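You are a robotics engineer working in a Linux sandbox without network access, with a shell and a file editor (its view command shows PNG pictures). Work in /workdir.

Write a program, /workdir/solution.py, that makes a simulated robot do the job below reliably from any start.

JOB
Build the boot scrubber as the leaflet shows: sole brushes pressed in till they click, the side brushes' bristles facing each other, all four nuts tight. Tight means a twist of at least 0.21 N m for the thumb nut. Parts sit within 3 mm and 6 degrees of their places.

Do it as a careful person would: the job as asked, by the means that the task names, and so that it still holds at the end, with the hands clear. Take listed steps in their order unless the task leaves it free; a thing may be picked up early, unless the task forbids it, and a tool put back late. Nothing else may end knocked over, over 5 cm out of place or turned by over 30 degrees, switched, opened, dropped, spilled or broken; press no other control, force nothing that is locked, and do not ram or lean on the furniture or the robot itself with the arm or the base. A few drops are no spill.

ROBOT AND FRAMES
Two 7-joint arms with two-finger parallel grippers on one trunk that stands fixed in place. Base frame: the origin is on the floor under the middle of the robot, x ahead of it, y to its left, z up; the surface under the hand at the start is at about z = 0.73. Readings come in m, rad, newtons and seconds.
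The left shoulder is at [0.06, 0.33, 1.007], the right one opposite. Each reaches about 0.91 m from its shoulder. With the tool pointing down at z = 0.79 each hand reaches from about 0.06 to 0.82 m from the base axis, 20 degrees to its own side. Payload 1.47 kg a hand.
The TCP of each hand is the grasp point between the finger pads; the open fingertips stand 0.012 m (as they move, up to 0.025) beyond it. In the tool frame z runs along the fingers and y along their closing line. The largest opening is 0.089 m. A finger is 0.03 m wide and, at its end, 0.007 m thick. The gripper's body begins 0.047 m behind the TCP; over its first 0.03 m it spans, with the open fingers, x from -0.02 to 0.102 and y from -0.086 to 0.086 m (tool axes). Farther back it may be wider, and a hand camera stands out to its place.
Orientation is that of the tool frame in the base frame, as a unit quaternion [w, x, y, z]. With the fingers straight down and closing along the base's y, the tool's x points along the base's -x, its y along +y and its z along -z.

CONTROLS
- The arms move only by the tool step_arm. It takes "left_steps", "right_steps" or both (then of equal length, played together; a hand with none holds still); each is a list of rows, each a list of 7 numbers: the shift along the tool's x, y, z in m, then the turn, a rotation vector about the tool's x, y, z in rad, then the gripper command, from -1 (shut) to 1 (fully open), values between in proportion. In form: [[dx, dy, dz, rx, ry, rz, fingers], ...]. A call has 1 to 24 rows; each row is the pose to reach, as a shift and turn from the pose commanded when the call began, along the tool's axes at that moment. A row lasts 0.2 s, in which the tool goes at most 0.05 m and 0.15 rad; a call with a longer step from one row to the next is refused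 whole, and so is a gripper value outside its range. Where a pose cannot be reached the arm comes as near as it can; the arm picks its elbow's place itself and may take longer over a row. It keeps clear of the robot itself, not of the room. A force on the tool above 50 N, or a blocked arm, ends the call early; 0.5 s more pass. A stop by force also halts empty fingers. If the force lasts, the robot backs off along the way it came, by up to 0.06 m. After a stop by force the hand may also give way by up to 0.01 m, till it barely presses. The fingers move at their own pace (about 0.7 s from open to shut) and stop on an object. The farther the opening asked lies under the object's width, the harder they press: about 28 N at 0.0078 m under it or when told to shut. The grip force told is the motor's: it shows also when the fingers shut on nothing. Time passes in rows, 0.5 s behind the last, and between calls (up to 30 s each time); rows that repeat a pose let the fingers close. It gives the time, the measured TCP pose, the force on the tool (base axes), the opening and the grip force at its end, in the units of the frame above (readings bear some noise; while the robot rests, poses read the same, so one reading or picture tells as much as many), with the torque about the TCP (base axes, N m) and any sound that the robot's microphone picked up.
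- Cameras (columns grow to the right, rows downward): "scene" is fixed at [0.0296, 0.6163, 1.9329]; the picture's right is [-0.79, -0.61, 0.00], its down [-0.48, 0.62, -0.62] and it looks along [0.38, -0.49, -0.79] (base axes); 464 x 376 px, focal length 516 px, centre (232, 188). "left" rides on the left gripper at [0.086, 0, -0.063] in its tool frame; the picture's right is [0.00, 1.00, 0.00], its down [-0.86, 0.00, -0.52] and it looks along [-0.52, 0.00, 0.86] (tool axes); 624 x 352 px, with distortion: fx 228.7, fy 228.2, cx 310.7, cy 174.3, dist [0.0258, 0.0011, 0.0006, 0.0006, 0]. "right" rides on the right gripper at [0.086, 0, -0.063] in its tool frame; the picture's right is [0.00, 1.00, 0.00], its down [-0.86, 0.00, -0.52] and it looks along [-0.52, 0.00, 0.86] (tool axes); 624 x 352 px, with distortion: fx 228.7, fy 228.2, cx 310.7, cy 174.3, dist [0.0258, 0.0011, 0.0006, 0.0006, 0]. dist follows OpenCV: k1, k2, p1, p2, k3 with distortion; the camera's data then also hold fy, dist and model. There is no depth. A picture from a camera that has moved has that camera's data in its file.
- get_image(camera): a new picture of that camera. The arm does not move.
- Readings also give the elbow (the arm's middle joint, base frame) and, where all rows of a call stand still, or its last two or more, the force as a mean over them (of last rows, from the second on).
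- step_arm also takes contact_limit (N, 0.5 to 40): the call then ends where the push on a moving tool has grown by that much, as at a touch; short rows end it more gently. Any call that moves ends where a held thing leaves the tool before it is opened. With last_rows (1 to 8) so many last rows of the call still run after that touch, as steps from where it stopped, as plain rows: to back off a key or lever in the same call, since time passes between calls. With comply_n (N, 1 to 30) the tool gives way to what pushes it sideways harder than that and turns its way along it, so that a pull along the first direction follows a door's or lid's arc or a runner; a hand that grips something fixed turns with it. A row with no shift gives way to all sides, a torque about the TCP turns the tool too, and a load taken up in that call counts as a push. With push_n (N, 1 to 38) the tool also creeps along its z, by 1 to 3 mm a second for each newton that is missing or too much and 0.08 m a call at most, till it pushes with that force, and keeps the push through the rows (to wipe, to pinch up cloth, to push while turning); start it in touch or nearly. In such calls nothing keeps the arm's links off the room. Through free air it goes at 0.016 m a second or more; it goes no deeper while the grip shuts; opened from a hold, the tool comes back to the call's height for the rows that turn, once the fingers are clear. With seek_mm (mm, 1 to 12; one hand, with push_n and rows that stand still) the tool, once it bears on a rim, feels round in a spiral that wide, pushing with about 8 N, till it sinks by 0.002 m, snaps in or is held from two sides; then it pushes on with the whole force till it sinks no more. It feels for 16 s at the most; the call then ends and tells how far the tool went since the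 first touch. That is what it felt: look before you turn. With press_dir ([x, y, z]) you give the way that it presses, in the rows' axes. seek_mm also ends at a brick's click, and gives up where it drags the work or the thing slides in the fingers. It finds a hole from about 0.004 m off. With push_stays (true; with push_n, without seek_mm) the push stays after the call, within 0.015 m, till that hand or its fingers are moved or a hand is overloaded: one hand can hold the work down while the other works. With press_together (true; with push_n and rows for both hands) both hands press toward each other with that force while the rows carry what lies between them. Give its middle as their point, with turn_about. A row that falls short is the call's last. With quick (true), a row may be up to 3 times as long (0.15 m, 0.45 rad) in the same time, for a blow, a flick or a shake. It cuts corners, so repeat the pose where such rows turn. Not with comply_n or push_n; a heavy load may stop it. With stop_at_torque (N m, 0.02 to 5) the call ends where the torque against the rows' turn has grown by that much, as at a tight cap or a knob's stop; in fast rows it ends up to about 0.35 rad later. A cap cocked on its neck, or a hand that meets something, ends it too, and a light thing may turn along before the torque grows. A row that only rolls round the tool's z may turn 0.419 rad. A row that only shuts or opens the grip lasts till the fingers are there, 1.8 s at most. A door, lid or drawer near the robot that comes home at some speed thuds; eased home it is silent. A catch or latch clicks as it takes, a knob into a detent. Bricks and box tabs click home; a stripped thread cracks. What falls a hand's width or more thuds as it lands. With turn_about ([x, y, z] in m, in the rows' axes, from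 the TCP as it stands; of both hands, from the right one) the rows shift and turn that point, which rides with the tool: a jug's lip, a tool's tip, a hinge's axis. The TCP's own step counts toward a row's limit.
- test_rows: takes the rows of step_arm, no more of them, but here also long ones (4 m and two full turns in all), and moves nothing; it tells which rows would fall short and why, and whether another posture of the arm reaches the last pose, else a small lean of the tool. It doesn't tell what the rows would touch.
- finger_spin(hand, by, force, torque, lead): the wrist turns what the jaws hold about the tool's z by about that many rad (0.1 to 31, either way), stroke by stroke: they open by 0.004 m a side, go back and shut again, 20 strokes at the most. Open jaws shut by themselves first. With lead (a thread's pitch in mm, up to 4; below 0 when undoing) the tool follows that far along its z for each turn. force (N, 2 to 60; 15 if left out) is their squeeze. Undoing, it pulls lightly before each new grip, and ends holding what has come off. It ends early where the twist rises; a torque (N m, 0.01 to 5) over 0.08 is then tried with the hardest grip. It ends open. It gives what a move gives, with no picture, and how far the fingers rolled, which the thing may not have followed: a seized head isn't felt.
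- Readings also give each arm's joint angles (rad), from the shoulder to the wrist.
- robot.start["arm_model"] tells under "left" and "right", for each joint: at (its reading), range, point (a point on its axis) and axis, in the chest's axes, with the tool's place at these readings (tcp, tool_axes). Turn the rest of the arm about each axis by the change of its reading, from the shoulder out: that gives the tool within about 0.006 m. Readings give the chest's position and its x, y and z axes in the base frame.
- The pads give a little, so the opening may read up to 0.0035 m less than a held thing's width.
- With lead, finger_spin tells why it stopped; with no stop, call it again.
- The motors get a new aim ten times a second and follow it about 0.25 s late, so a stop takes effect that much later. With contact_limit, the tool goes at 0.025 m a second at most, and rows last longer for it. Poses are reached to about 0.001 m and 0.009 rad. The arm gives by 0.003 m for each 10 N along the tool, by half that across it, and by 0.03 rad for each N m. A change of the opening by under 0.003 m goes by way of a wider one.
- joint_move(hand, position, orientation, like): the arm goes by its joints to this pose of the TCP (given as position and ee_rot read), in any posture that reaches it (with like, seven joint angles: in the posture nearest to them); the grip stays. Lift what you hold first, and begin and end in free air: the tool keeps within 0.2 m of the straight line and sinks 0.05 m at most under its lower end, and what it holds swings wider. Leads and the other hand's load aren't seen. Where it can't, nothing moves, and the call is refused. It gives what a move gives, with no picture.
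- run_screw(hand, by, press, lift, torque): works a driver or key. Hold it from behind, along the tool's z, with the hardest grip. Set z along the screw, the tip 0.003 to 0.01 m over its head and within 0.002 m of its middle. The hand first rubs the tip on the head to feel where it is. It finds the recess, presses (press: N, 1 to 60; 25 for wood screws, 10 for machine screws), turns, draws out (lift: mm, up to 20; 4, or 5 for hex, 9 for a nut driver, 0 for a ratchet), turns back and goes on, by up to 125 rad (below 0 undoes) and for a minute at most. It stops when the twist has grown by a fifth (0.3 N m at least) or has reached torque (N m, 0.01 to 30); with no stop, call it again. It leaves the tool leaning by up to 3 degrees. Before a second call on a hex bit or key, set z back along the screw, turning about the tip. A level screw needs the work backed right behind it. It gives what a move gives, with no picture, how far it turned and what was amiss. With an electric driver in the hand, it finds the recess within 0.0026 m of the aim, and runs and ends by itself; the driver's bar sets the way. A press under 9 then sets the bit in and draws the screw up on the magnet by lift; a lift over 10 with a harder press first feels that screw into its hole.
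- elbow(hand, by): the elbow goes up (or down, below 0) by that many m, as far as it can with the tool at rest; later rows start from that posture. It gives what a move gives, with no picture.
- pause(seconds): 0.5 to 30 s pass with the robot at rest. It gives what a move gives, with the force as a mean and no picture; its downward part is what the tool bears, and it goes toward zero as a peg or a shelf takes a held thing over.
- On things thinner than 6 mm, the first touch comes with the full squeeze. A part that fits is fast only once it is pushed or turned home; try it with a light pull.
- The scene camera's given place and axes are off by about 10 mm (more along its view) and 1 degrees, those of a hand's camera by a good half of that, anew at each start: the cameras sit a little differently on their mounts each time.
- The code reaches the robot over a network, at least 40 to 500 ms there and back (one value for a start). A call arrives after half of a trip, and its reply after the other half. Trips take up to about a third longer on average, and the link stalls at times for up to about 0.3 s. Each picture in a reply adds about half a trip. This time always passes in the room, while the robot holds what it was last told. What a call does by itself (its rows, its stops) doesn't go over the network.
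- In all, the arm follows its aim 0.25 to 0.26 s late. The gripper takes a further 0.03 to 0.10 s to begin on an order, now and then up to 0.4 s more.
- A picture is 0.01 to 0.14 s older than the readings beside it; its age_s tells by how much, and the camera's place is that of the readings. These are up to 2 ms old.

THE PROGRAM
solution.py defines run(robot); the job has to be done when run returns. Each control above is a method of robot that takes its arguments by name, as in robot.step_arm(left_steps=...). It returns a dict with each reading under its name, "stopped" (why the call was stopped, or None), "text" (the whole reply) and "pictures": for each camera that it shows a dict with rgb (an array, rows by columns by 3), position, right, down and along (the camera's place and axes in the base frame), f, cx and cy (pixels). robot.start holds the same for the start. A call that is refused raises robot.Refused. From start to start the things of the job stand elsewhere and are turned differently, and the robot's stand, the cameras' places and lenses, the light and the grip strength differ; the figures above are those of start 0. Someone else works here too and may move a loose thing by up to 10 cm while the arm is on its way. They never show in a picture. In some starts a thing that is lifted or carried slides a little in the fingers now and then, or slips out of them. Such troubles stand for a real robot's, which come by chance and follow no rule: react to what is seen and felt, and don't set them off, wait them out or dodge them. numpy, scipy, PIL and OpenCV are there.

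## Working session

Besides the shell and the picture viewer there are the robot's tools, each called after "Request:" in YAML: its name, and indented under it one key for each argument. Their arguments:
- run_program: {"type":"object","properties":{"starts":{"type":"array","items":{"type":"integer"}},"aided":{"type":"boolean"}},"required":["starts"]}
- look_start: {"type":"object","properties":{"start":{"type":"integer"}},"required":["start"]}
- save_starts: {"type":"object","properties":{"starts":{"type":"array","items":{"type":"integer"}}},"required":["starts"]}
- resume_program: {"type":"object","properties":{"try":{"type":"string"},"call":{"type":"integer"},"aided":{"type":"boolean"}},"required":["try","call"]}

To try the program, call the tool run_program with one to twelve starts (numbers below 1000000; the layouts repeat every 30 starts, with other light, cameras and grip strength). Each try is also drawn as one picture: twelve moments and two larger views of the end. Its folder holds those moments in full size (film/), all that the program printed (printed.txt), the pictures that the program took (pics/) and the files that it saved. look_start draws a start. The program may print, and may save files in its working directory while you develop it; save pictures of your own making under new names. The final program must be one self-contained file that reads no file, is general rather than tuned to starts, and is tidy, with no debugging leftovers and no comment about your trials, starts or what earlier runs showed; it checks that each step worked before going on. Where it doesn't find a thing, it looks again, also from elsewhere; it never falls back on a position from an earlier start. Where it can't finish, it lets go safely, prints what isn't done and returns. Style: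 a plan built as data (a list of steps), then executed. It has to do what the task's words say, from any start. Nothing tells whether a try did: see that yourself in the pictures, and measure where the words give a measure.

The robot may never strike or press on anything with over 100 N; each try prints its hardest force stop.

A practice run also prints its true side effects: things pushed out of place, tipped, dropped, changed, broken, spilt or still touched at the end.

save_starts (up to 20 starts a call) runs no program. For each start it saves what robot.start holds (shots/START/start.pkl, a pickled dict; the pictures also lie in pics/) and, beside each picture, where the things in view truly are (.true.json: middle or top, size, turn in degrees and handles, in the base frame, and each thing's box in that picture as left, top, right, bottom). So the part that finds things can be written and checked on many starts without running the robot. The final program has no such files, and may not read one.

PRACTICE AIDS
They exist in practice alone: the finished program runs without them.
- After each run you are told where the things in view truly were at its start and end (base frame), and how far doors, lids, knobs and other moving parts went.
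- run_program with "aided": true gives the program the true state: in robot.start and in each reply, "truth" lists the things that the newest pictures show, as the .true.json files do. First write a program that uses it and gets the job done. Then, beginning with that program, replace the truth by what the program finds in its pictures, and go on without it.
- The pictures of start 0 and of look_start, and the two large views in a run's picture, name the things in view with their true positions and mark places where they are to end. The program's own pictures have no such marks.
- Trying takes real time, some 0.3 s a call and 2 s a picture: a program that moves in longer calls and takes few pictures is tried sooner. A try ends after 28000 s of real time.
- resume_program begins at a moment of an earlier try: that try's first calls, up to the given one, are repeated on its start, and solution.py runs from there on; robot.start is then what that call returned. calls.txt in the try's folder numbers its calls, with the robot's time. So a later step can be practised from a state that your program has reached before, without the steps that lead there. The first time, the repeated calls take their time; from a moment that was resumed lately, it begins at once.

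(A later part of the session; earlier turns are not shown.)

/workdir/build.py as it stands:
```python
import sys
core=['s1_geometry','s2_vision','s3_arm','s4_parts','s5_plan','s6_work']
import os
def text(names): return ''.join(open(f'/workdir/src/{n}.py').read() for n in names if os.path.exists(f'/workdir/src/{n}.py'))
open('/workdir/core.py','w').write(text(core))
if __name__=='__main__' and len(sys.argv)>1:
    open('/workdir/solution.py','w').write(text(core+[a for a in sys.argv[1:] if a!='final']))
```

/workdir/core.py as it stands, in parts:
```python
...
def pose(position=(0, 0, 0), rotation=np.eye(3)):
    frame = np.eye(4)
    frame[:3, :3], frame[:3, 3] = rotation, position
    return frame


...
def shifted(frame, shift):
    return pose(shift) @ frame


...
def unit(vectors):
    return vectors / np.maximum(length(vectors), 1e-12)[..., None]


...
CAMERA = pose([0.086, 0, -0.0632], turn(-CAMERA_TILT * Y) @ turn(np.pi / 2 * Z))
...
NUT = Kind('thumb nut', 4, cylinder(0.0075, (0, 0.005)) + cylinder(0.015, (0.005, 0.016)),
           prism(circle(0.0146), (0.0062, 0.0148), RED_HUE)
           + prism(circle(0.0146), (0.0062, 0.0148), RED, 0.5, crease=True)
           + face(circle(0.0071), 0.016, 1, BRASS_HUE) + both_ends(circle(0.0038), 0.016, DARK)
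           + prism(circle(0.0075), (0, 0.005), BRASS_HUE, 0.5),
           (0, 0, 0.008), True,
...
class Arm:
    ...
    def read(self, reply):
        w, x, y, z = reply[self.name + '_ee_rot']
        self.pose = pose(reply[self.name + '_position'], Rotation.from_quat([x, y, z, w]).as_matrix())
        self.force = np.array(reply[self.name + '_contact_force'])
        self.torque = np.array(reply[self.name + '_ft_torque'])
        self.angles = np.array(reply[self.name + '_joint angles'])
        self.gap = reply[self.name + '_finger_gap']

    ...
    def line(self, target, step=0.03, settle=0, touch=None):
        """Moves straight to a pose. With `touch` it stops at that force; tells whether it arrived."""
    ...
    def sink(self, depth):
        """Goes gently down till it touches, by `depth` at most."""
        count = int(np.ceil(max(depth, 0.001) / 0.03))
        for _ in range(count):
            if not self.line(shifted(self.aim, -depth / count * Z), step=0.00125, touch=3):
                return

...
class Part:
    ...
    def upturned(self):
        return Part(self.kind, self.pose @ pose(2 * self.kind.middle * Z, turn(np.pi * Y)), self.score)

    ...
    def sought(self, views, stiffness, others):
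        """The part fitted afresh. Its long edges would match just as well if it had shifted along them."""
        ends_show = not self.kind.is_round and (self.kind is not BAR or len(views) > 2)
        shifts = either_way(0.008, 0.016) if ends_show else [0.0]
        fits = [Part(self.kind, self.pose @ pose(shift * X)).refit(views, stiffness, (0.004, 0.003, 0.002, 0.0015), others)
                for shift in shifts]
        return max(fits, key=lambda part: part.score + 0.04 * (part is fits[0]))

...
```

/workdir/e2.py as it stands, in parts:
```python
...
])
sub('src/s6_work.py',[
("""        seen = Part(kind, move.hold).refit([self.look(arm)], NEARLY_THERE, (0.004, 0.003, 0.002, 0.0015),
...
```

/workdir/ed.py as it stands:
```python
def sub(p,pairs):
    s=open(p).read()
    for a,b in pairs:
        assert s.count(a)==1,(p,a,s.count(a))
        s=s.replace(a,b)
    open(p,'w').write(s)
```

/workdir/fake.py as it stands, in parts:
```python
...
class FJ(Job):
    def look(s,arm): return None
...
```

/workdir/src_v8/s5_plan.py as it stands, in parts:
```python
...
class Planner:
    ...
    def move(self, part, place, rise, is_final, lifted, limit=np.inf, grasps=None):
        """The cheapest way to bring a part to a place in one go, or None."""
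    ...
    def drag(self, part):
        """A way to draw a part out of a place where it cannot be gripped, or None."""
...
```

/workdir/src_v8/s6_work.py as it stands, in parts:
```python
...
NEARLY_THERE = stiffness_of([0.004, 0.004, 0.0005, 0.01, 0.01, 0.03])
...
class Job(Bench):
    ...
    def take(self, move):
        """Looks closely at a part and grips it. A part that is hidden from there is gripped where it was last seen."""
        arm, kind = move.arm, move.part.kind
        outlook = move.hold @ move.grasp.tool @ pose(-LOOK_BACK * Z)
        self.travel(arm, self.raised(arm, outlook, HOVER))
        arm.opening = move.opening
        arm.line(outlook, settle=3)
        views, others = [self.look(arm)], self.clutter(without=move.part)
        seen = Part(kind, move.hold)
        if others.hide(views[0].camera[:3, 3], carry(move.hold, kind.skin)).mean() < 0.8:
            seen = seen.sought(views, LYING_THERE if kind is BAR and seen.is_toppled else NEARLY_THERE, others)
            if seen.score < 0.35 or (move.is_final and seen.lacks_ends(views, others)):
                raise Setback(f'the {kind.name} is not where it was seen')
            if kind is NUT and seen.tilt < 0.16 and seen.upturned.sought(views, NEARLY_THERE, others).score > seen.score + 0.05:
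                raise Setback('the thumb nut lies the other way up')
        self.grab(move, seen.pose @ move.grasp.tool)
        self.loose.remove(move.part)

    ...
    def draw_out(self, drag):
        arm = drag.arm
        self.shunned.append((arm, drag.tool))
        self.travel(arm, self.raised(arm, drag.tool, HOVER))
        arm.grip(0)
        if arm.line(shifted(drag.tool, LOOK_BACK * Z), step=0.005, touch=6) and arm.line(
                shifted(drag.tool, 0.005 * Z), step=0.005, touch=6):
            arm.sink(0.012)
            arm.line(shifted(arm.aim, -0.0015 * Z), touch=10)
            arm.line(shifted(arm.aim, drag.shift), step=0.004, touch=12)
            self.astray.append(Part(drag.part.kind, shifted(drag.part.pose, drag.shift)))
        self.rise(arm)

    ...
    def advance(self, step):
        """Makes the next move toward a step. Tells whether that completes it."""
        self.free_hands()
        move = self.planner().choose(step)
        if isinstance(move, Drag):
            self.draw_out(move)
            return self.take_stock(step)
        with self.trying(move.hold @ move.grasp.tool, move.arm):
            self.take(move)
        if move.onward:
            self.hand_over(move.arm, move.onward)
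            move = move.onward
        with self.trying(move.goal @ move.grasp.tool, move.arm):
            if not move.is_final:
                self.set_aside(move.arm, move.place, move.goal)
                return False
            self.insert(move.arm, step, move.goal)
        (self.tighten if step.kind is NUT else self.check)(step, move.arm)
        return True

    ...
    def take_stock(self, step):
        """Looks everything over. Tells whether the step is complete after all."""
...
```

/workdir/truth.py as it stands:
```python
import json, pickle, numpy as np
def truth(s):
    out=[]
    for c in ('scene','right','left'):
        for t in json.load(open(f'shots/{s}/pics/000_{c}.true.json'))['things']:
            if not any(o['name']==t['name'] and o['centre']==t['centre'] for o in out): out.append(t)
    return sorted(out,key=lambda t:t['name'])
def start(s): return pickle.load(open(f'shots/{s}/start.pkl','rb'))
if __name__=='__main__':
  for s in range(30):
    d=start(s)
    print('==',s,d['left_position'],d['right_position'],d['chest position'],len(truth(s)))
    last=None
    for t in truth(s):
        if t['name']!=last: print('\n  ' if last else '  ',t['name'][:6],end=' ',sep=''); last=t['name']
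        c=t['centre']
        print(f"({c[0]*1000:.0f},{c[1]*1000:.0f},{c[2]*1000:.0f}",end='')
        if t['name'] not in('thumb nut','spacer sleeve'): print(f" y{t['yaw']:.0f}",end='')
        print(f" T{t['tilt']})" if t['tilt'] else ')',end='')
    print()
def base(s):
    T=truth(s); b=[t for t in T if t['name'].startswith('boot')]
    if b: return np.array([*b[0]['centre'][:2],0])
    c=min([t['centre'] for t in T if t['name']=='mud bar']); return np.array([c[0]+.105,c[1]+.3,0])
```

```bash
cd /workdir; cat src/s5_plan.py
```

```text
# --------------------------------------------------------------------------------- the plan

@dataclass(eq=False)
class Step:
    text: str
    kind: Kind
    seat: np.ndarray    # the part's final pose in the station's frame
    rise: float         # how far above that it meets the walls or the studs
    past: float         # how far above it, at most, the part is past every rim on which it could catch
    proud: float = 0.0  # how far above it the part is let go, to be screwed down


def seat_at(x, y, height, yaw=0.0):
    return pose([x, y, PLATE + height], turn(yaw * Z))


def corner(x, y):
    return ('far ' if x > 0 else 'near ') + ('left' if y > 0 else 'right')


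PLAN = (
    [Step(f'sole brush in the {name} pocket', SOLE, seat_at(POCKETS[index], 0, 0, np.pi / 2), 0.008, 0.005)
     for name, index in (('far', 2), ('near', 0), ('middle', 1))]
    + [Step(f'mud bar in the {name} slot', BAR, seat_at(x, 0, 0, np.pi / 2), 0.020, 0.015)
       for name, x in zip(('near', 'far'), SLOTS)]
    + [Step(f'sleeve on the {corner(x, y)} stud', SLEEVE, seat_at(x, y, 0), 0.099, 0.07) for x, y in STUDS]
    + [Step(f'{name} side brush on its studs', SIDE, seat_at(0, y, 0.045, yaw), 0.054, 0.03)
       for name, y, yaw in (('left', 0.092, np.pi), ('right', -0.092, 0.0))]
    + [Step(f'thumb nut tight on the {corner(x, y)} stud', NUT, seat_at(x, y, 0.085), 0.014, 0.0115, 0.008)
       for x, y in STUDS])


# ----------------------------------------------------------------------------------- grasps

@dataclass(eq=False)
class Grasp:
    tool: np.ndarray  # in the part's frame
    width: float
    pitch: float
    cost: float
    is_straight: bool = False
    is_rough: bool = False  # only good for getting the part out of a bad place


def grasps_of(kind, width, height, depths, offsets, pitches, yaws=(0.0,), rolls=(0.0,)):
    """Ways to pinch a part at some height over its middle, the fingertips reaching `depth` past that point."""
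    grasps = []
    for depth, offset, pitch, yaw, roll in itertools.product(depths, offsets, pitches, yaws, rolls):
        along, aside = (0, offset) if kind.is_round else (offset, 0)
        tool = (pose(kind.middle, turn(roll * X)) @ pose([along, 0, height], downward(yaw, pitch))
                @ pose([aside, 0, depth - fingertip(width)]))
        cost = 100 * (depths[0] - depth) + (60 if kind.is_round else 20) * abs(offset) + 2 * abs(pitch)
        if kind.solids.distance(carry(tool, HAND_SKIN)).min() > 0.004:
            grasps.append(Grasp(tool, width, pitch, cost + 0.1 * (pitch < 0), pitch == 0 and aside == 0))
    return sorted(grasps, key=lambda grasp: grasp.cost)


GRASPS = {
    SOLE: grasps_of(SOLE, 0.036, -0.008, (0.008, 0.003), either_way(0.006, 0.012, 0.025), either_way(0.15, 0.3)),
    BAR: grasps_of(BAR, 0.006, 0.012, (0.010, 0.001), either_way(0.02), either_way(0.2, 0.4)),
    SLEEVE: grasps_of(SLEEVE, 0.02, 0.0165, (0.007, 0.003), either_way(0.008), either_way(0.25, 0.5, 0.8, 1.0, 1.5)),
    SIDE: grasps_of(SIDE, 0.051, 0.008, (0.010, 0.004), either_way(0.02, 0.04), either_way(0.2), (0.0, np.pi)),
    NUT: grasps_of(NUT, 0.029, 0.0025, (0.0065, 0.004), either_way(0.008),
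                   either_way(0.3, 0.6, 0.8, 1.0, 1.25, 1.5, 1.85))}
GRASPS[NUT] += grasps_of(NUT, 0.029, 0.0025, (0.0,), either_way(0.008, 0.011), either_way(2.5, 2.65)[1:])
# For the long parts when they have toppled over.
SIDEWAYS = {
    SOLE: grasps_of(SOLE, 0.04, 0.008, (0.008,), either_way(0.04), (0.0,), (0.0, np.pi), [np.pi / 2]),
    BAR: grasps_of(BAR, 0.048, 0.0, (0.005, 0.0017, 0.0), either_way(0.03, 0.04, 0.052), (0.0,), (0.0, np.pi), [np.pi / 2]),
    SIDE: grasps_of(SIDE, 0.04, -0.004, (0.008,), either_way(0.04), (0.0,), (0.0, np.pi), span(np.pi / 2))}
# Shut fingers just over a sole brush's bristles.
PRESS = Grasp(pose((0.046 + fingertip(0.0)) * Z, downward(0.0)), 0.0, 0.0, 0.0, True)
LOOK_BACK = 0.07


def alike(kind, frame):
    """The poses in which the part fills the same place."""
    count = 12 if kind.is_round else 1 if kind is SIDE else 2
    frames = [frame @ spin(2 * np.pi * k / count * Z) for k in range(count)]
    if kind not in (SOLE, NUT) and abs(frame[2, 2]) < 0.7:
        frames += [Part(kind, each).upturned.pose for each in frames]
    return frames


def attitude_of(part):
    """The way a part is set down when it is only to be moved: upright, or on its side as it lies."""
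    if not part.is_toppled:
        return np.eye(3)
    return turn(np.pi / 2 * (Y if part.kind.is_round else X * np.sign(part.pose[2, 1])))


def grasps_for(part):
    return SIDEWAYS[part.kind] if part.is_toppled and not part.kind.is_round else GRASPS[part.kind]


def pinch(points):
    """The span of some points, given from the fingertips, between the pads; and how aslant the pads bear on them."""
    points = points[(np.abs(points[:, 0]) < 0.015) & (points[:, 2] < 0.004)]
    held = points[points[:, 2] < -0.001]
    if len(held) < 20:
        return 0.0, 0.0, np.inf
    low, high = held[:, 1].min(), held[:, 1].max()
    first, second = held[held[:, 1] < low + 0.0007], held[held[:, 1] > high - 0.0007]
    stagger = length(first[:, None, ::2] - second[:, ::2]).min() / (high - low + 1e-6)
    flare = max(low - points[:, 1].min(), points[:, 1].max() - high) / 0.005
    return low, high, max(stagger, flare)


def rough_grasps(part, station):
    """Ways to pinch a part from above, however it leans."""
    kind, along, skin, grasps = part.kind, part.pose[:3, 0], part.solids.skin(0.0025), []
    yaws, offsets = heading(along) + np.arange(2) * np.pi, either_way(0.015, 0.03, 0.045)
    if kind.is_round:
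        yaws, offsets = np.r_[yaws, yaws + np.pi / 2, heading(station[:, 0]) + np.arange(8) * np.pi / 4], [0.0]
    for yaw, offset, pitch, roll, depth in itertools.product(
            yaws, offsets, either_way(0.3, 0.6), either_way(0.2), (0.0095, 0.0075, 0.0055, 0.0035, 0.0015, -0.001, -0.005)):
        tips = pose(part.middle + offset * along, downward(yaw, pitch) @ turn(roll * X)) @ pose(depth * Z)
        low, high, slant = pinch(carry(inverse(tips), skin))
        tool = inverse(part.pose) @ tips @ pose([0, (low + high) / 2, -fingertip(high - low)])
        if slant < 0.45 and kind.solids.distance(carry(tool, HAND_SKIN)).min() > 0.004:
            lean = 0.0 if kind.is_round else np.arctan(tool[0, 2] / tool[0, 0])
            cost = 1 - 100 * depth + 20 * abs(offset) + 2 * abs(pitch) + 2 * abs(lean) + 2 * abs(roll) + 3 * slant
            grasps.append(Grasp(tool, high - low, np.clip(lean, -0.7, 0.7), cost, is_rough=True))
    return sorted(grasps, key=lambda grasp: grasp.cost)


def set_down(place, grasp):
    """The poses in which a part may be let go at a place.

    It leans there if it is held roughly, and so may a nut, which topples onto its boss.
    """
    kind, pitch = place.kind, np.clip(grasp.pitch, -1.05, 1.05)
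    if not grasp.is_rough and (kind is not NUT or place.is_toppled or pitch == grasp.pitch):
        return alike(kind, place.pose)
    tool = pose(rotation=downward(heading(place.pose[:, 0]), pitch))
    frame, count = tool @ inverse(grasp.tool), 12 if kind.is_round else 2
    lowest = min(carry(frame, kind.skin)[:, 2].min(), carry(tool, finger_skin(grasp.width))[:, 2].min() - 0.002)
    frame = shifted(frame, -np.r_[carry(frame, kind.middle)[:2], lowest])
    return [pose([*place.middle[:2], BOARD], turn(2 * np.pi * k / count * Z)) @ frame for k in range(count)]


@dataclass(eq=False)
class Move:
    """An arm takes a part with a grasp and brings it to a place."""
    arm: Arm
    part: Part
    hold: np.ndarray  # the part's pose, among those alike, to which the grasp refers
    grasp: Grasp
    opening: float
    place: Part
    goal: np.ndarray  # the part's pose when it is let go
    is_final: bool
    cost: float
    onward: object = None  # the other arm's move, if that takes the part over in the air


@dataclass(eq=False)
class Drag:
    """An arm bears on a part with shut fingers and draws it along."""
    arm: Arm
    part: Part
    tool: np.ndarray
    shift: np.ndarray


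class Planner:
    """Chooses the part, the arm and the grasp for a step, by way of a free spot if need be."""

    def __init__(self, arms, station, fixed, loose, shunned):
        self.arms, self.station, self.fixed, self.loose = arms, station, fixed, loose
        self.floors, self.shunned, self.known = FLOORS.at(station), shunned, {}

    def obstacles(self, without=None):
        return self.fixed + TRUNK + bundle(part.solids for part in self.loose if part is not without)

    def stance(self, arm, tool, width, obstacles, away, rooms):
        """The cost of gripping at a pose and the room to leave beside each finger, or None.

        The hand must also be able to draw back by the shift `away`.
        """
        stretches = [arm.chain.stretch(frame) for frame in (tool, shifted(tool, away))]
        if min(stretches) < 0.14 or max(stretches) > 0.64 or tool[2, 2] > -0.45:
            return None
        if any(length(carry(tool, -0.2 * Z)[:2] - other.rest[:2, 3]) < 0.15 for other in self.arms if other is not arm):
            return None
        obstacles, shut = obstacles.near(tool[:3, 3], 0.32), carry(tool, finger_skin(width))
        body = carry(tool, HAND_SKIN)
        if clearance(self.floors, np.r_[shut, body]) < 0.0012:
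            return None
        close = obstacles.near(tool[:3, 3], 0.13)
        free = min(clearance(obstacles, body) - 0.002, clearance(close, shut))
        if free < 0.0015:
            return None
        best = None
        for room in rooms:
            opened = carry(tool, finger_skin(min(width + 2 * room, OPEN)))
            left = min(free, clearance(close, opened), clearance(self.floors, opened) + 0.006)
            if len(rooms) > 1:
                left = min(left, room)
            if best and left <= best[0]:
                continue
            best = left, room, opened
            if left >= 0.008:
                break
        if (best[0] < 0.0015 or clearance(obstacles, body + away) < 0.0035
                or any(clearance(close, best[2] + share * away) < 0.001 for share in (0.15, 0.3, 0.5))):
            return None
        for frame in (tool, shifted(tool, away)):
            angles = arm.chain.solve(frame, 0.12)
            if angles is None or clearance(self.fixed, arm.chain.forearm(angles)) < 0.06:
                return None
        strain = ramp(max(stretches), 0.58, 0.64) + ramp(min(stretches), 0.22, 0.14)
        mishaps = sum(other is arm and length(frame[:3, 3] - tool[:3, 3]) < 0.02
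                      and length(turn_of(inverse(frame) @ tool)) < 0.7 for other, frame in self.shunned)
        return 2 * ramp(best[0], 0.008, 0.0015) ** 2 + 0.5 * strain + mishaps ** 2, best[1]

    def best_stance(self, arm, grasp, frames, obstacles, away, rooms):
        """The cheapest stance among like poses of a part: its cost, its room and that pose."""
        def outlook(frame):
            tool = frame @ grasp.tool
            return 0.15 * (1 + tool[:2, 0] @ unit(self.station[:2, 3] - tool[:2, 3] + 1e-6))

        best = None
        for frame in sorted(frames, key=outlook):
            if best and outlook(frame) >= best[0]:
                break
            tool = frame @ grasp.tool
            shift = -LOOK_BACK * tool[:3, 2] if away is None else away
            stance = self.stance(arm, tool, grasp.width, obstacles, shift, rooms)
            if stance and (not best or stance[0] + outlook(frame) < best[0]):
                best = stance[0] + outlook(frame), stance[1], frame
        return best

    def taking(self, arm, grasp, part, lifted):
        key = arm, grasp, part
            frames = [part.pose] if grasp.is_rough else alike(part.kind, part.pose)
            self.known[key] = self.best_stance(arm, grasp, frames, self.obstacles(lifted), None,
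                                               (0.012, 0.008, 0.0055, 0.004, 0.003))

    def leaving(self, arm, grasp, place, rise, lifted):
        key = arm, grasp, place, rise
            self.known[key] = self.best_stance(arm, grasp, set_down(place, grasp), self.obstacles(lifted),
                                               (rise + 0.014) * Z, (0.003,))

    def move(self, part, place, rise, is_final, lifted, limit=np.inf, grasps=None):
        """The cheapest way to bring a part to a place in one go, or None."""
        best = None
        for grasp, arm in itertools.product(grasps or grasps_for(part), self.arms):
            if grasp.cost + 0.2 >= limit:
                break
            if is_final and part.kind is NUT and not grasp.is_straight:
                continue
            if max(length(thing.middle[:2] - arm.chain.shoulder[:2]) for thing in (part, place)) > 0.85:
                continue
            start = self.taking(arm, grasp, part, lifted)
            end = start and grasp.cost + start[0] < limit and self.leaving(arm, grasp, place, rise, lifted)
            if end and grasp.cost + start[0] + end[0] < limit:
                limit = grasp.cost + start[0] + end[0]
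                best = Move(arm, part, start[2], grasp, grasp.width + 2 * start[1], place, end[2], is_final, limit)
        return best

    def meeting(self, giver, first, taker, second):
        """A pose in the air at which one arm can take a part from the other, or None."""
        reaching = carry(second.tool, np.r_[HAND_SKIN, finger_skin(second.width + 0.024)])
        if clearance((HAND + fingers(first.width + 0.01)).at(first.tool), reaching) < 0.016:
            return None
        down, across = unit(first.tool[:3, 2] + second.tool[:3, 2]), unit(first.tool[:3, 2] - second.tool[:3, 2])
        level = np.c_[giver.side * X, -giver.side * Y, -Z] @ np.array([np.cross(across, down), across, down])
        for y, x, yaw in itertools.product(either_way(0.1), (0.5, 0.42, 0.58), either_way(0.4, 0.8)):
            frame = pose([x, y, STUD_TOP + 0.09], turn(yaw * Z) @ level) @ pose(-first.tool[:3, 3])
            if all(self.stance(arm, frame @ grasp.tool, grasp.width, self.obstacles().grown(0.015),
                               -LOOK_BACK * (frame @ grasp.tool)[:3, 2], (0.012,))
                   for arm, grasp in ((giver, first), (taker, second))):
                return frame
        return None

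    def relay(self, part, seat, rise):
        """A way to right a toppled part, by handing it from one arm to the other; or None."""
        ways = [(first.cost + start[0] + second.cost + end[0], giver, first, start, taker, second, end)
                for giver, taker in itertools.permutations(self.arms)
                for first in SIDEWAYS.get(part.kind, []) if (start := self.taking(giver, first, part, part))
                for second in GRASPS[part.kind] if (end := self.leaving(taker, second, seat, rise, part))]
        for _, giver, first, start, taker, second, end in sorted(ways, key=lambda way: way[0]):
            frame = self.meeting(giver, first, taker, second)
            if frame is not None:
                place = Part(part.kind, frame)
                onward = Move(taker, place, frame, second, second.width + 0.024, seat, end[2], True, 0.0)
                return Move(giver, part, start[2], first, first.width + 2 * start[1], place, frame, False, 0.0, onward)
        return None

    def free_spots(self, kind, attitude=np.eye(3)):
        """Places on the board for a part, those that both arms reach well coming first."""
        obstacles, spots = self.obstacles(), []
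        lying = pose(rotation=attitude) @ pose(-kind.middle)
        lying = shifted(lying, -carry(lying, kind.skin)[:, 2].min() * Z)
        yaws = np.pi / 2 * np.arange(4 if kind is SIDE or attitude[2, 2] < 0.5 else 1 if kind.is_round else 2)
        for x, y, yaw in itertools.product((-0.176, -0.13, -0.07, 0.0, 0.07), np.arange(-0.39, 0.4, 0.03), yaws):
            frame = self.station @ pose([x, y, BOARD], turn(yaw * Z)) @ lying
            points = carry(frame, kind.skin[::3])
            rim = points + 0.008 * unit((points - carry(frame, kind.middle)) * [1, 1, 0])
            if (floor_height(self.station, rim) == BOARD).all():
                room = clearance(obstacles.near(frame[:3, 3], 0.16), points)
                if room > 0.012:
                    reach = [length(frame[:2, 3] - arm.chain.shoulder[:2]) for arm in self.arms]
                    cost = max(reach) + 0.3 * ramp(room, 0.05, 0.012) + 0.3 * ramp(min(reach), 0.33, 0.23)
                    spots.append((cost, Part(kind, frame)))
        return [spot for _, spot in sorted(spots, key=lambda entry: entry[0])[:30]]

    def ways_out(self, part):
        """Level shifts that bring a part to where it has more room, the best first."""
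        obstacles, skin, ways = self.obstacles(part).near(part.middle, 0.3), carry(part.pose, part.kind.skin), []
        column = np.concatenate([skin[::3] + height * Z for height in (0, 0.03, 0.06)])
        for bearing, reach in itertools.product(np.arange(16) * np.pi / 8, (0.025, 0.05, 0.09, 0.14)):
            shift = self.station[:3, :3] @ turn(bearing * Z) @ (reach * X)
            rooms = [clearance(obstacles, skin + share * shift) for share in np.linspace(0, 1, 15)]
            before, after = (np.minimum(obstacles.distance(points), 0.04).mean() for points in (column, column + shift))
            if (min(rooms) > min(rooms[0], 0.003) - 0.002 and after > before + 0.003
                    and carry(inverse(self.station), part.middle + shift)[0] > BOARD_SPAN[0][0] + 0.04):
                ways.append((after - 0.05 * reach, shift))
        return [shift for _, shift in sorted(ways, key=lambda way: -way[0])]

    def drag(self, part):
        """A way to draw a part out of a place where it cannot be gripped, or None."""
        obstacles, touches = self.obstacles(part), []
        for yaw, pitch, along in itertools.product(heading(self.station[:, 0]) + np.arange(8) * np.pi / 4, either_way(0.3),
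                                                   [0] if part.kind.is_round else either_way(0.03)):
            tool = pose(part.middle + along * part.pose[:3, 0] + 0.1 * Z, downward(yaw, pitch))
            tool = tool @ pose([-0.014 * np.sign(pitch), 0, -fingertip(0)])
            for _ in range(8):
                tool = shifted(tool, -clearance(part.solids, carry(tool, finger_skin(0))) * Z)
            touches += [(stance[0] + 2 * abs(pitch) + 20 * abs(along), arm, tool) for arm in self.arms
                        if (stance := self.stance(arm, tool, 0, obstacles, LOOK_BACK * Z, (0,)))]
        for (_, arm, tool), shift in itertools.product(sorted(touches, key=lambda touch: touch[0]), self.ways_out(part)):
            if all(self.stance(arm, shifted(tool, share * shift), 0, obstacles, (share == 1) * LOOK_BACK * Z, (0,))
                   for share in np.linspace(1, 0.1, 10)):
                return Drag(arm, part, tool, shift)
        return None

    def make_room(self, parts, seat):
        """Shifts to a free spot what lies on the seat, or one of the parts, or else one of their neighbours.

        If none of them can be gripped, one is dragged.
        """
        def gap(other, things):
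            return min(clearance(thing.solids, carry(other.pose, other.kind.skin)) for thing in things)

        grazing = Planner(self.arms, self.station, self.fixed.grown(-0.004), self.loose, self.shunned)
        neighbours = sorted(self.loose, key=lambda other: gap(other, parts + [seat]))
        hindrances = dict.fromkeys([other for other in self.loose if gap(other, [seat]) < 0.02] + parts
                                   + [other for other in neighbours if gap(other, parts + [seat]) < 0.07])
        for part in hindrances:
            spots, rough = self.free_spots(part.kind, attitude_of(part)), rough_grasps(part, self.station)
            for (planner, grasps), spot in itertools.product(((self, None), (self, rough), (grazing, rough)), spots):
                move = planner.move(part, spot, 0.0, False, part, grasps=grasps)
                if move:
                    return move
        return next(filter(None, (planner.drag(part) for part in hindrances for planner in (self, grazing))), None)

    def shelter(self, arm):
        """A free spot for the part that an arm holds, and the part's pose when it is let go there."""
        source = arm.move.part
        for attitude in (np.eye(3), attitude_of(source)):
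            for spot in sorted(self.free_spots(source.kind, attitude), key=lambda spot: length(spot.middle - arm.pose[:3, 3])):
                stance = self.leaving(arm, arm.move.grasp, spot, 0.0, None)
                if stance:
                    return spot, stance[2]
        return source, arm.move.hold

    def handiest(self, part, grasp):
        """The arm that is best placed to work on a fitted part, and the part's pose to which the grasp refers."""
        stances = [(stance[0], arm, stance[2]) for arm in self.arms
                   for stance in [self.leaving(arm, grasp, part, LOOK_BACK, None)] if stance]
        if not stances:
            raise Setback(f'no hand can get at the {part.kind.name}')
        return min(stances, key=lambda stance: stance[0])[1:]

    def choose(self, step):
        parts = [part for part in self.loose if part.kind is step.kind]
        if not parts:
            raise Setback(f'no loose {step.kind.name} is in sight')
        seat, rise, best = Part(step.kind, shifted(self.station @ step.seat, step.proud * Z)), step.rise - step.proud, None
        for part in parts:
            best = self.move(part, seat, rise, True, part, best.cost if best else np.inf) or best
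        limit = best.cost - 1.5 if best else np.inf
        for spot, part in itertools.product(self.free_spots(step.kind) if limit > 1.5 else [], parts):
            move = self.move(part, spot, 0.0, False, part, limit)
            onward = move and self.move(spot, seat, rise, True, None, limit - move.cost)
            if onward:
                best, limit = move, move.cost + onward.cost - 0.5
        for part in parts:
            best = best or self.relay(part, seat, rise)
        best = best or self.make_room(parts, seat)
        if not best:
            raise Setback(f'no hand can get at a {step.kind.name}')
        return best
```

```bash
cd /workdir; export OMP_NUM_THREADS=1 OPENBLAS_NUM_THREADS=1; cp -r src src_v8; cat fake2.py | head -60; (timeout 1500 python fake2.py 0 > f0.txt 2>&1 &) ; sleep 5; (timeout 1500 python fake2.py 1 > f1.txt 2>&1 &)
```

```text
"""fake run on the perceived initial states"""
from fake import *
import fake,glob,pl
def layout(run):
    j,e=pl.job_at(run,0,'<find_station'); return j.station,j.loose,j.leaflet
if __name__=='__main__':
    runs={}
    for f in sorted(glob.glob('runs/0[12]*/rec.pkl')):
        if int(f[5:8])>=13: r=f[5:-8].replace('start',''); runs[int(r[4:])%30]=r
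    if sys.argv[1]=='0': print('missing',sorted(set(range(30))-set(runs)))
    for n,r in sorted(runs.items())[int(sys.argv[1])::2]:
        fake.layout=lambda n,seed:layout(r)
        print(trial(n,0).summary.replace('0.','.'),flush=True)
```

```bash
cd /workdir; sed -n 75,229p src/s3_arm.py; cat src/dev_drill.py src/dev_resume.py | cut -c1-260
```

```text
        start = robot.start
        self.robot, self.name, self.side = robot, name, 1 if name == 'left' else -1
        self.chain = Chain(start['arm_model'][name], pose(start['chest position'], np.transpose(start['chest axes'])))
        self.mount, self.bias, self.gain = CAMERA.copy(), np.zeros(6), np.ones(3, np.float32)
        self.rest = pose([0.30, self.side * 0.36, 1.22], downward(self.side * np.pi / 2))
        self.opening, self.sounds = OPEN, set()
        self.held, self.move = None, None  # the part in the tool's frame, and the move that took it
        self.read(start)
        self.aim = self.pose.copy()

    def read(self, reply):
        w, x, y, z = reply[self.name + '_ee_rot']
        self.pose = pose(reply[self.name + '_position'], Rotation.from_quat([x, y, z, w]).as_matrix())
        self.force = np.array(reply[self.name + '_contact_force'])
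        self.torque = np.array(reply[self.name + '_ft_torque'])
        self.angles = np.array(reply[self.name + '_joint angles'])
        self.gap = reply[self.name + '_finger_gap']

    def call(self, control, **arguments):
        """Runs a control and returns why it was stopped, or ''."""
        try:
            reply = getattr(self.robot, control)(**arguments)
        except self.robot.Refused as refusal:
            raise Refusal(f'{control} was refused: {refusal}')
        self.read(reply)
        self.sounds |= {word for line in reply['text'].splitlines() if line.startswith('heard')
                        for word in line.replace(',', ' ').split()}
        stopped = reply['stopped'] or ''
        if 'left the tool' in stopped:
            self.aim = self.pose.copy()
            raise Setback(f'the part slipped from the {self.name} hand')
        return stopped

    def rows(self, targets, **options):
        steps = [inverse(self.aim) @ target for target in targets]
        grip = float(np.clip(2 * self.opening / OPEN - 1, -1, 1))
        rows = [[*step[:3, 3].tolist(), *turn_of(step).tolist(), grip] for step in steps]
        return self.call('step_arm', **{self.name + '_steps': rows}, **options)

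    def is_off(self):
        error = inverse(self.pose) @ self.aim
        return length(error[:3, 3]) > 0.003 or length(turn_of(error)) > 0.018

    def arrive(self, target):
        """Notes the commanded pose. A push may have displaced it, which shows once the hand is free."""
        self.aim = target
        if self.is_off() and length(self.force) < 3:
            self.call('pause', seconds=0.5)
            if self.is_off():
                self.aim = self.pose.copy()

    def line(self, target, step=0.03, settle=0, touch=None):
        """Moves straight to a pose. With `touch` it stops at that force; tells whether it arrived."""
        start, move = self.aim, inverse(self.aim) @ target
        count = int(np.ceil(max(min(length(move[:3, 3]) / step, 24 - settle), length(turn_of(move)) / 0.12, 1)))
        targets = [between(start, target, (k + 1) / count) for k in range(count)] + [target] * settle
        stopped = self.rows(targets, **({'contact_limit': touch} if touch else {}))
        if not stopped:
            self.arrive(target)
        elif "on the row's line" in stopped:
            way = target[:3, 3] - start[:3, 3]
            share = (self.pose[:3, 3] - start[:3, 3]) @ way / max(way @ way, 1e-12)
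            self.aim = between(start, target, np.clip(share, 0, 1))
        else:
            self.aim = self.pose.copy()
            if not touch:
                raise Setback(f'the {self.name} arm was stopped: {stopped}')
        return not stopped

    def follow(self, targets, touch):
        """Passes through a list of poses, unless it meets that force or its grip narrows. Tells whether it arrived."""
        for first in range(0, len(targets), 24):
            stretch, gap = targets[first:first + 24], self.gap
            if self.rows(stretch, contact_limit=touch) or self.gap < gap - 0.003:
                self.aim = self.pose.copy()
                return False
            self.arrive(stretch[-1])
            if length(self.pose[:3, 3] - stretch[-1][:3, 3]) > 0.015:
                raise Setback(f'the {self.name} hand fell short on its way')
        return True

    def sink(self, depth):
        """Goes gently down till it touches, by `depth` at most."""
        count = int(np.ceil(max(depth, 0.001) / 0.03))
        for _ in range(count):
            if not self.line(shifted(self.aim, -depth / count * Z), step=0.00125, touch=3):
                return

    def swing(self, target, angles):
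        """Goes to a pose by the joints. Tells whether the robot found a way there."""
        x, y, z, w = Rotation.from_matrix(target[:3, :3]).as_quat().tolist()
        try:
            stopped = self.call('joint_move', hand=self.name, position=target[:3, 3].tolist(),
                                orientation=[w, x, y, z], like=angles.tolist())
        except Refusal:
            return False
        self.aim = self.pose.copy() if stopped else target
        if stopped:
            raise Setback(f'the {self.name} arm was stopped: {stopped}')
        return True

    def raise_elbow(self):
        if abs(self.angles[Chain.SWIVEL]) > 0.25:
            with contextlib.suppress(Refusal):
                self.call('elbow', hand=self.name, by=0.2)

    def grip(self, opening):
        self.opening = min(opening, OPEN)
        if self.rows([self.aim]):
            self.aim = self.pose.copy()

    def exact(self, target):
        """The aim that brings the tool to a nearby pose, given how it lags behind its present aim."""
        lag = np.r_[self.aim[:3, 3] - self.pose[:3, 3], turn_of(self.aim[:3, :3] @ self.pose[:3, :3].T)]
        return twisted(target, np.clip(lag, -0.003, 0.003), target[:3, 3])

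    def press(self, force, seek=None):
        """Pushes straight down and eases off; with `seek` it first feels round for a hole that many mm away."""
        self.rows([self.aim] * 3, push_n=force, press_dir=(-self.aim[2, :3]).tolist(),
                  **({'seek_mm': seek} if seek else {}))
        pressed = self.aim = self.pose.copy()
        if length(self.force) > 4 or length(self.torque) > 0.3:
            self.aim = twisted(pressed, -GIVE * np.r_[self.force, self.torque], pressed[:3, 3])
            self.line(pressed, step=0.005)

    def is_empty(self):
        return self.gap < 0.003

    def holds_squarely(self):
        grasp = self.move.grasp
        return not self.is_empty() if grasp.is_rough else -0.0045 < self.gap - grasp.width < 0.002

    def has_clicked(self):
        return bool(self.sounds & CLICKS)

    def height_over(self, goal):
        return (self.pose @ self.held.pose)[2, 3] - goal[2, 3]

    def tool_for(self, goal, height):
        """The tool's pose that holds the part at some height over a goal."""
        return shifted(goal, height * Z) @ inverse(self.held.pose)

    def solids(self):
        """The hand and the arm's links, where they stand now."""
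        _, joints, _ = self.chain.forward(self.angles)
        links = [beam(a, b, unit(np.cross(b - a, Z + 0.01)), 0.11, 0.11) for a, b in (joints[[0, 3]], joints[[3, 5]])]
        return (fingers(self.gap) + HAND).at(self.pose) + bundle(links)

    def load(self):
        return self.held.solids.at(self.pose) if self.held else Solids()

    def outline(self):
        """Points on the hand and on what it holds, in the tool's frame."""
        points = [HAND_SKIN, finger_skin(self.gap)[::3]]
        return np.concatenate(points + ([carry(self.held.pose, self.held.kind.skin[::2])] if self.held else []))


# ---- development only: lets parts fall on the way, to practise picking them up again
CAP = 3000
_follow, _carry_out = Arm.follow, Job.carry_out
drill = dict(left=0, rng=None)
def follow(self, targets, touch):
    if drill['left'] > 0 and len(targets) > 8:
        drill['left'] -= 1
        k = int(drill['rng'].integers(2, len(targets)))
        if not _follow(self, targets[:k], touch): return False
        if self.held.kind is BAR:
            self.line(self.aim @ spin(drill['rng'].choice([-.25, .25]) * X), touch=8); targets, k = [self.aim], 0
        self.opening = min(OPEN, self.gap + 0.035); self.rows(targets[k:k + 4]); self.aim = self.pose.copy()
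        self.gap = 0.0
        print('drop', self.held.kind.name, 'call', self.robot.n)
        raise Setback('dropped')
    return _follow(self, targets, touch)
Arm.follow = follow
def _run(robot):
    job = Job(robot); job.begin(); rng = drill['rng'] = np.random.default_rng(int(job.station[0, 3] * 1e6))
    drops = [rng.choice([0, 1, 2]), rng.choice([3, 4]), rng.choice([5, 6, 7, 8]), rng.choice([9, 10]), rng.choice([11, 12, 13])]
    for i, step in enumerate(PLAN):
        drill['left'] = drops.count(i)
        try: job.carry_out(step)
        except Setback as e:
            print('FAILED', i, 'call', robot.n); break
    print('done', len(job.done))
    job.leave()


import base64
STATES = pickle.loads(base64.b64decode(b'gASVCiYAAAAAAABdlCh9lCiMCWFybV9tb2RlbJR9lCiMBGxlZnSUfZQojAJhdJRdlChHP+VUS7GvOhVHv9TPQfIS13NHv9FnIyTINmVHQAHkRSP2f05Hv7dp7CzkZJlHP/OHNX5nDixHwAWcghbGFSNljAVyYW5nZZRdlChdlChHwAhvRJEpiJBHQAhvRJEpiJBlXZQoR8AAMlb/wRXfR0AAedX
def _run(robot):
    s, st = min(STATES, key=lambda e: abs(e[1]['clock'] - robot.start['clock']))
    robot.start = {**robot.start, **robot.pause(seconds=0.5), **s}; robot.log[0][2].update({k: v for k, v in robot.start.items() if k != 'pictures'})
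    j = Job(robot); K = {k.name: k for k in KINDS}; un = lambda p: Part(K[p[1]], p[2], p[3])
    j.station = st['station']; j.leaflet = Solids(st['leaflet'], LEAFLET.halves, [False]); j.done = [PLAN[i] for i in st['done']]
    j.loose = [un(p) for p in st['loose']]; j.astray = [un(p) for p in st['astray']]
    for a, x in zip(j.arms, st['arms']): a.mount, a.bias, a.gain = x['mount'], x['bias'], x['gain']
    try: j.carry_out([x for x in PLAN if x not in j.done][0]); print('step done')
    except Setback as e: print(e)
```

```bash
cd /workdir; cat > e.py <<'EOF'
from ed import sub
sub('src/s6_work.py', [
("""            if kind is NUT and seen.tilt < 0.16 and seen.upturned.sought(views, NEARLY_THERE, others).score > seen.score + 0.05:
                raise Setback""","""            if kind is NUT and seen.tilt < 0.16 and seen.upturned.sought(views, NEARLY_THERE, others).score > seen.score + 0.05:
                move.part.pose = seen.upturned.pose
                self.astray.append(seen)
                raise Setback"""),
("""            arm.sink(0.012)
            arm.line(shifted(arm.aim, -0.0015 * Z), touch=10)
            arm.line(shifted(arm.aim, drag.shift), step=0.004, touch=12)
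            self.astray""","""            for stretch in range(4):
                if stretch == 0 or arm.force[2] < 4:
                    arm.sink(0.012)
                    arm.line(shifted(arm.aim, -0.0025 * Z), touch=12)
                if not arm.line(shifted(arm.aim, drag.shift / 4), step=0.004, touch=12):
                    break
            self.astray"""),
("""            return self.take_stock(step)
        with self.trying""","""            return False
        with self.trying"""),
])
sub('src/s5_plan.py', [
("""                ways.append((after - 0.05 * reach, shift))""","""                ways.append((after - 0.05 * reach + 0.02 * abs(unit(shift) @ part.pose[:3, 0]) * (not part.kind.is_round), shift))"""),
])
EOF
python e.py; python dump.py 022_start183 0 60 | cut -c1-200 | sed -n 30,62p; cat f0.txt f1.txt | cut -c1-200
```

```text
23 pic left
    <tour  
    >circle  
24 joint l 647.6 [699.6 168.7 931.8] F [0.2 0.3 0.7] g88.9  
25 pic left
26 joint l 651.3 [699.6 168.6 930.2] F [0.4 0.2 0.5] g88.9  
27 pic left
28 joint l 654.2 [699.8 168.4 930. ] F [-0.1 -1.5 -1. ] g88.9  
29 pic left
30 joint l 657.1 [699.8 168.7 930.1] F [0.1 0.  0.7] g88.9  
31 pic left
    <circle  
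    >tour  
32 joint l 662.8 [ 299.7  360.2 1220. ] F [ 0.2 -0.3  0. ] g88.9  
33 joint r 668.5 [ 625.1 -128.5 1000.1] F [ 0.  -0.3 -0.6] g88.7  
34 pic right
35 joint r 670.8 [ 554.7 -394.8 1000. ] F [-0.1 -0.1  0.9] g88.7  
36 pic right
37 joint r 675.5 [ 680.6 -325.4  999.7] F [ 0.7 -0.1  0. ] g88.7  
38 pic right
39 joint r 677.5 [ 434.7  -94.1 1000.1] F [ 0.1 -0.8  0.2] g88.7  
40 pic right
41 joint r 679.3 [ 435.1 -345.  1000.4] F [-0.5  0.6  0.3] g88.7  
42 pic right
    <tour  
    <survey  
    >on_seat  
    <on_seat None 
    >find_loose  
    <find_loose  
    <take_stock  
    >take_stock  
    >survey  
missing []
Traceback (most recent call last):
  File "/workdir/fake2.py", line 13, in <module>
    print(trial(n,0).summary.replace('0.','.'),flush=True)
          ~~~~~^^^^^
  File "/workdir/fake.py", line 77, in trial
    if j.advance(step): j.done.append(step); break
       ~~~~~~~~~^^^^^^
  File "/workdir/core.py", line 2191, in advance
    self.take(move)
    ~~~~~~~~~^^^^^^
  File "/workdir/fake.py", line 49, in take
    s.robot.width=m.grasp.width; s.robot.doing=m.part.kind.name; s.out.append('%s%s%.1f%s'%(m.part.kind.name[:2],m.arm.name[0].upper(),m.cost,'' if m.is_final else '>')); return Job.take(s,m)
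                                                                                                                                                                                  ~~~~~~~~^^^^^
  File "/workdir/core.py", line 2020, in take
    if others.hide(views[0].camera[:3, 3], carry(move.hold, kind.skin)).mean() < 0.8:
                   ^^^^^^^^^^^^^^^
AttributeError: 'NoneType' object has no attribute 'camera'
Traceback (most recent call last):
  File "/workdir/fake2.py", line 13, in <module>
    print(trial(n,0).summary.replace('0.','.'),flush=True)
          ~~~~~^^^^^
  File "/workdir/fake.py", line 77, in trial
    if j.advance(step): j.done.append(step); break
       ~~~~~~~~~^^^^^^
  File "/workdir/core.py", line 2191, in advance
    self.take(move)
    ~~~~~~~~~^^^^^^
  File "/workdir/fake.py", line 49, in take
    s.robot.width=m.grasp.width; s.robot.doing=m.part.kind.name; s.out.append('%s%s%.1f%s'%(m.part.kind.name[:2],m.arm.name[0].upper(),m.cost,'' if m.is_final else '>')); return Job.take(s,m)
                                                                                                                                                                                  ~~~~~~~~^^^^^
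  File "/workdir/core.py", line 2020, in take
    if others.hide(views[0].camera[:3, 3], carry(move.hold, kind.skin)).mean() < 0.8:
                   ^^^^^^^^^^^^^^^
AttributeError: 'NoneType' object has no attribute 'camera'
```

```bash
cd /workdir; sed -n 40,90p fake.py | cut -c1-220; python dump.py 022_start183 60 130 | grep -v -e pic -e joint -e '<' -e '>' | cut -c1-200 | head -20
```

```text
        s.rep[name+'_finger_gap']=max(gap,arm.move.grasp.width) if arm.move and gap<.001 else gap
        return s.rep
Part.refit=lambda p,*a:Part(p.kind,p.pose,1.0)
core.bluntness=lambda *a:1.0
class FJ(Job):
    def look(s,arm): return None
    def regard(s,arm,*a): return None
    def follow_station(s,v): pass
    def take(s,m):
        s.robot.width=m.grasp.width; s.robot.doing=m.part.kind.name; s.out.append('%s%s%.1f%s'%(m.part.kind.name[:2],m.arm.name[0].upper(),m.cost,'' if m.is_final else '>')); return Job.take(s,m)
    def click_in(s,arm,step,goal): arm.line(arm.tool_for(goal,0)); return True
    slide_in=click_in
    def hand_over(s,g,m): s.robot.width=m.grasp.width; s.out.append('HAND'); return Job.hand_over(s,g,m)
    def ferry(s,arm,goal):
        k=s.robot.swings; s.robot.track=[]; Job.ferry(s,arm,goal); s.tracks.append([carry(T,arm.held.middle) for T in s.robot.track])
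        if s.robot.swings>k: s.out.append('HIGH')
    def on_seat(s,*a): return 0
    def tighten(s,step,arm=None): s.rise(arm)
def layout(n,seed):
    rng=np.random.default_rng(seed); S=pose(base(n)); loose=[Part(p.kind,p.pose,1.) for p in parts_of(n)]
    if seed: loose=[Part(p.kind,twisted(p.pose,np.r_[rng.normal(0,.0007,2),0,0,0,rng.normal(0,.01)],p.middle),1.) for p in loose]
    from t_plan import LF
    K={13:(.769,.035,-84),14:(.756,-.006,-97),15:(.819,.015,-89),16:(.861,-.022,-90),19:(.821,-.105,-103),21:(.745,.044,-85),23:(.78,-.005,-90),25:(.92,.044,-92),28:(.82,-.072,-100)}
    if n in LF: return S,loose,LEAFLET.at(S@leaflet_frame(*LF[n]))
    if n in K:
        yaw=np.radians(K[n][2]+90); return S,loose,LEAFLET.at(leaflet_frame(*(K[n][:2]-.092*np.array([np.cos(yaw),np.sin(yaw)])),yaw))
    while True:
        L=LEAFLET.at(S@leaflet_frame(rng.uniform(.186,.218),rng.uniform(-.07,.07),rng.uniform(-.15,.18)))
        if min(clearance(L,carry(p.pose,p.kind.skin)) for p in loose)>.02: return S,loose,L
def trial(n,seed,cls=FJ):
    r=Fake(n); j=cls(r); r.job=j; j.out=[]; j.tracks=[]; r.width=0; r.doing='tour'; t=time.time()
    j.station,j.loose,j.leaflet=layout(n,seed)
    for a in j.arms:
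        j.circle(a,j.station[:3,3]); j.tour(a)
    try:
        for step in PLAN:
            for _ in range(4):
                if j.advance(step): j.done.append(step); break
            else: j.out.append('LOOP'); break
        j.leave()
    except Setback as e: j.out.append('FAIL(%s)'%e)
    j.summary='%d/%d %s %s sw%d el%d %.0fs'%(n,seed,' '.join(j.out).replace('> ','>'),set(r.notes) or '',r.swings,getattr(r,'elbows',0),time.time()-t)
    return j
if __name__=='__main__':
    for a in sys.argv[1:]:
        n,seed=map(int,(a+'/0').split('/')[:2]); print(trial(n,seed).summary,flush=True)
67 step_ l 755.2 [666.5  45.9 892.5] F [-0.3 -0.5  0.5] g0.2  
68 step_ l 756.6 [667.7  46.6 872.9] F [-0.4  0.1  0.1] g0.2 {'contact_limit': 6} 
69 step_ l 759.9 [666.1  46.6 808.9] F [-0.8  0.1  0.1] g0.2 {'contact_limit': 6} 
70 step_ l 762.5 [666.1  45.8 798.7] F [0.4 0.4 0.8] g0.2 {'contact_limit': 3} stopped in row 10 (left hand): TOUCH
71 step_ l 763.3 [665.9  46.2 798.6] F [-1.6 -1.5  0.9] g0.2 {'contact_limit': 10} 
72 step_ l 764.7 [665.8  47.5 798.4] F [-5.4 -0.5  2.9] g0.2 {'contact_limit': 12} stopped in row 4 (left hand): TOUCH
73 step_ l 767.0 [667.5  47.3 907.3] F [ 0.4  0.3 -0.5] g0.2  
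74 step_ l 768.4 [667.6  47.3 907.4] F [ 0.   0.  -0.5] g88.6  
128 step_ l 877.3 [666.9  51.2 892. ] F [-0.1 -0.6  0.4] g0.0  
129 step_ l 878.5 [667.8  52.3 880.2] F [-0.3 -0.1  0.8] g0.0 {'contact_limit': 6} 
130 step_ l 881.8 [665.9  50.3 814.3] F [ 0.8 -0.1 -0.7] g0.0 {'contact_limit': 6} 
```

```bash
cd /workdir; export OMP_NUM_THREADS=1 OPENBLAS_NUM_THREADS=1; python - <<'EOF'
s=open('fake.py').read()
s=s.replace("    def look(s,arm): return None\n","    def look(s,arm):\n        import types; return types.SimpleNamespace(camera=arm.pose@CAMERA)\n")
s=s.replace("core.bluntness=lambda *a:1.0\n","Part.lacks_ends=lambda *a:False\n")
open('fake.py','w').write(s)
EOF
(timeout 1500 python fake2.py 0 > f0.txt 2>&1 &) ; sleep 5; (timeout 1500 python fake2.py 1 > f1.txt 2>&1 &); sleep 120; cat f0.txt f1.txt | cut -c1-220
```

```text
missing []
0/0 soL.6 soL.6 soL.1 muR.2 muR.6 slL.5 slL.5 slR.5 slL.5 siR.2 siR1.5>siR.5 thL.0 thR.0 thR.0 thR.1  sw53 el13 19s
2/0 soL.6 soL.7 soL1.8 muR.2 muR.2 slL.5 slL.5 slR.5 slR1.1 siR.2 siR.2 thR.1 thR.3 thR.0 thR1.3 {'elbow-.8'} sw50 el9 22s
4/0 soL.6 soL.6 soL.1 muR.2 muR.2 slL.5 slL.5 slR.5 slL.5 siR.2 siR.2 thR.1 thL.0 thR.4 thR4.8>thR2.8>thL.0  sw55 el13 21s
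6/0 soL.6 soL.6 soL.2 muR.2 muR2.3 slL.5 slR.5 slR.5 slL.5 siR.2 siR.2 thR.0 thR.0 thL.9>thR.0 thR1.0>thL.0  sw55 el13 31s
8/0 soR.6 soL.6 soR.2 muR.2 muR.2 slR.5 slL.5 slR.5 slR.5 siR.2 siR1.1 thR.0 thR.0 thR.0 thR3.8>thR.0 {'elbow-.2'} sw49 el15 25s
1/0 soL.6 soL.6 soL.1 muR.2 muR.4 slL.5 slL.5 slL.6 slL.6 siR.2 siR.4 thL.0 thR.1 thR.2 thR1.6>thL.0  sw53 el10 16s
Traceback (most recent call last):
  File "/workdir/fake2.py", line 13, in <module>
    print(trial(n,0).summary.replace('0.','.'),flush=True)
          ~~~~~^^^^^
  File "/workdir/fake.py", line 72, in trial
    j.station,j.loose,j.leaflet=layout(n,seed)
                                ~~~~~~^^^^^^^^
  File "/workdir/fake2.py", line 12, in <lambda>
    fake.layout=lambda n,seed:layout(r)
                              ~~~~~~^^^
  File "/workdir/fake2.py", line 5, in layout
    j,e=pl.job_at(run,0,'<find_station'); return j.station,j.loose,j.leaflet
        ~~~~~~~~~^^^^^^^^^^^^^^^^^^^^^^^
  File "/workdir/pl.py", line 17, in job_at
    j=Job(R); e=[e for e in out if e[0]>=n and e[1]==name][0]; st=e[3]
                ~~~~~~~~~~~~~~~~~~~~~~~~~~~~~~~~~~~~~~~~~~^^^
IndexError: list index out of range
```

```bash
cd /workdir; export OMP_NUM_THREADS=1 OPENBLAS_NUM_THREADS=1; sed -i 's/if int(f\[5:8\])>=13:/if 22>int(f[5:8])>=13:/' fake2.py; (timeout 1500 python fake2.py 1 > f1.txt 2>&1 &); sleep 280; cat f0.txt f1.txt | cut -c1-220 | grep -E "FAIL|LOOP|HIGH|Error|HAND"; wc -l f0.txt f1.txt; python build.py dev_rec
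```

```text
10/0 soL.6 soL.6 soR.2 muR.2 muR.2 slL.5 slL.5 slL1.2 slL1.2 siR.2 siR.2 thR.3 thR.2 thL.9 thL2.7>HIGH thL.0  sw51 el13 43s
23/0 soL.6 soL.6 soL1.9>soL.2 muR.2 muR.5 slL.5 slL.5 slR.5 slL.5 siR.2 siR.4 thL.0 thR.1 thR.3 FAIL(no hand can get at a thumb nut)  sw51 el10 21s
  16 f0.txt
  13 f1.txt
  29 total
```

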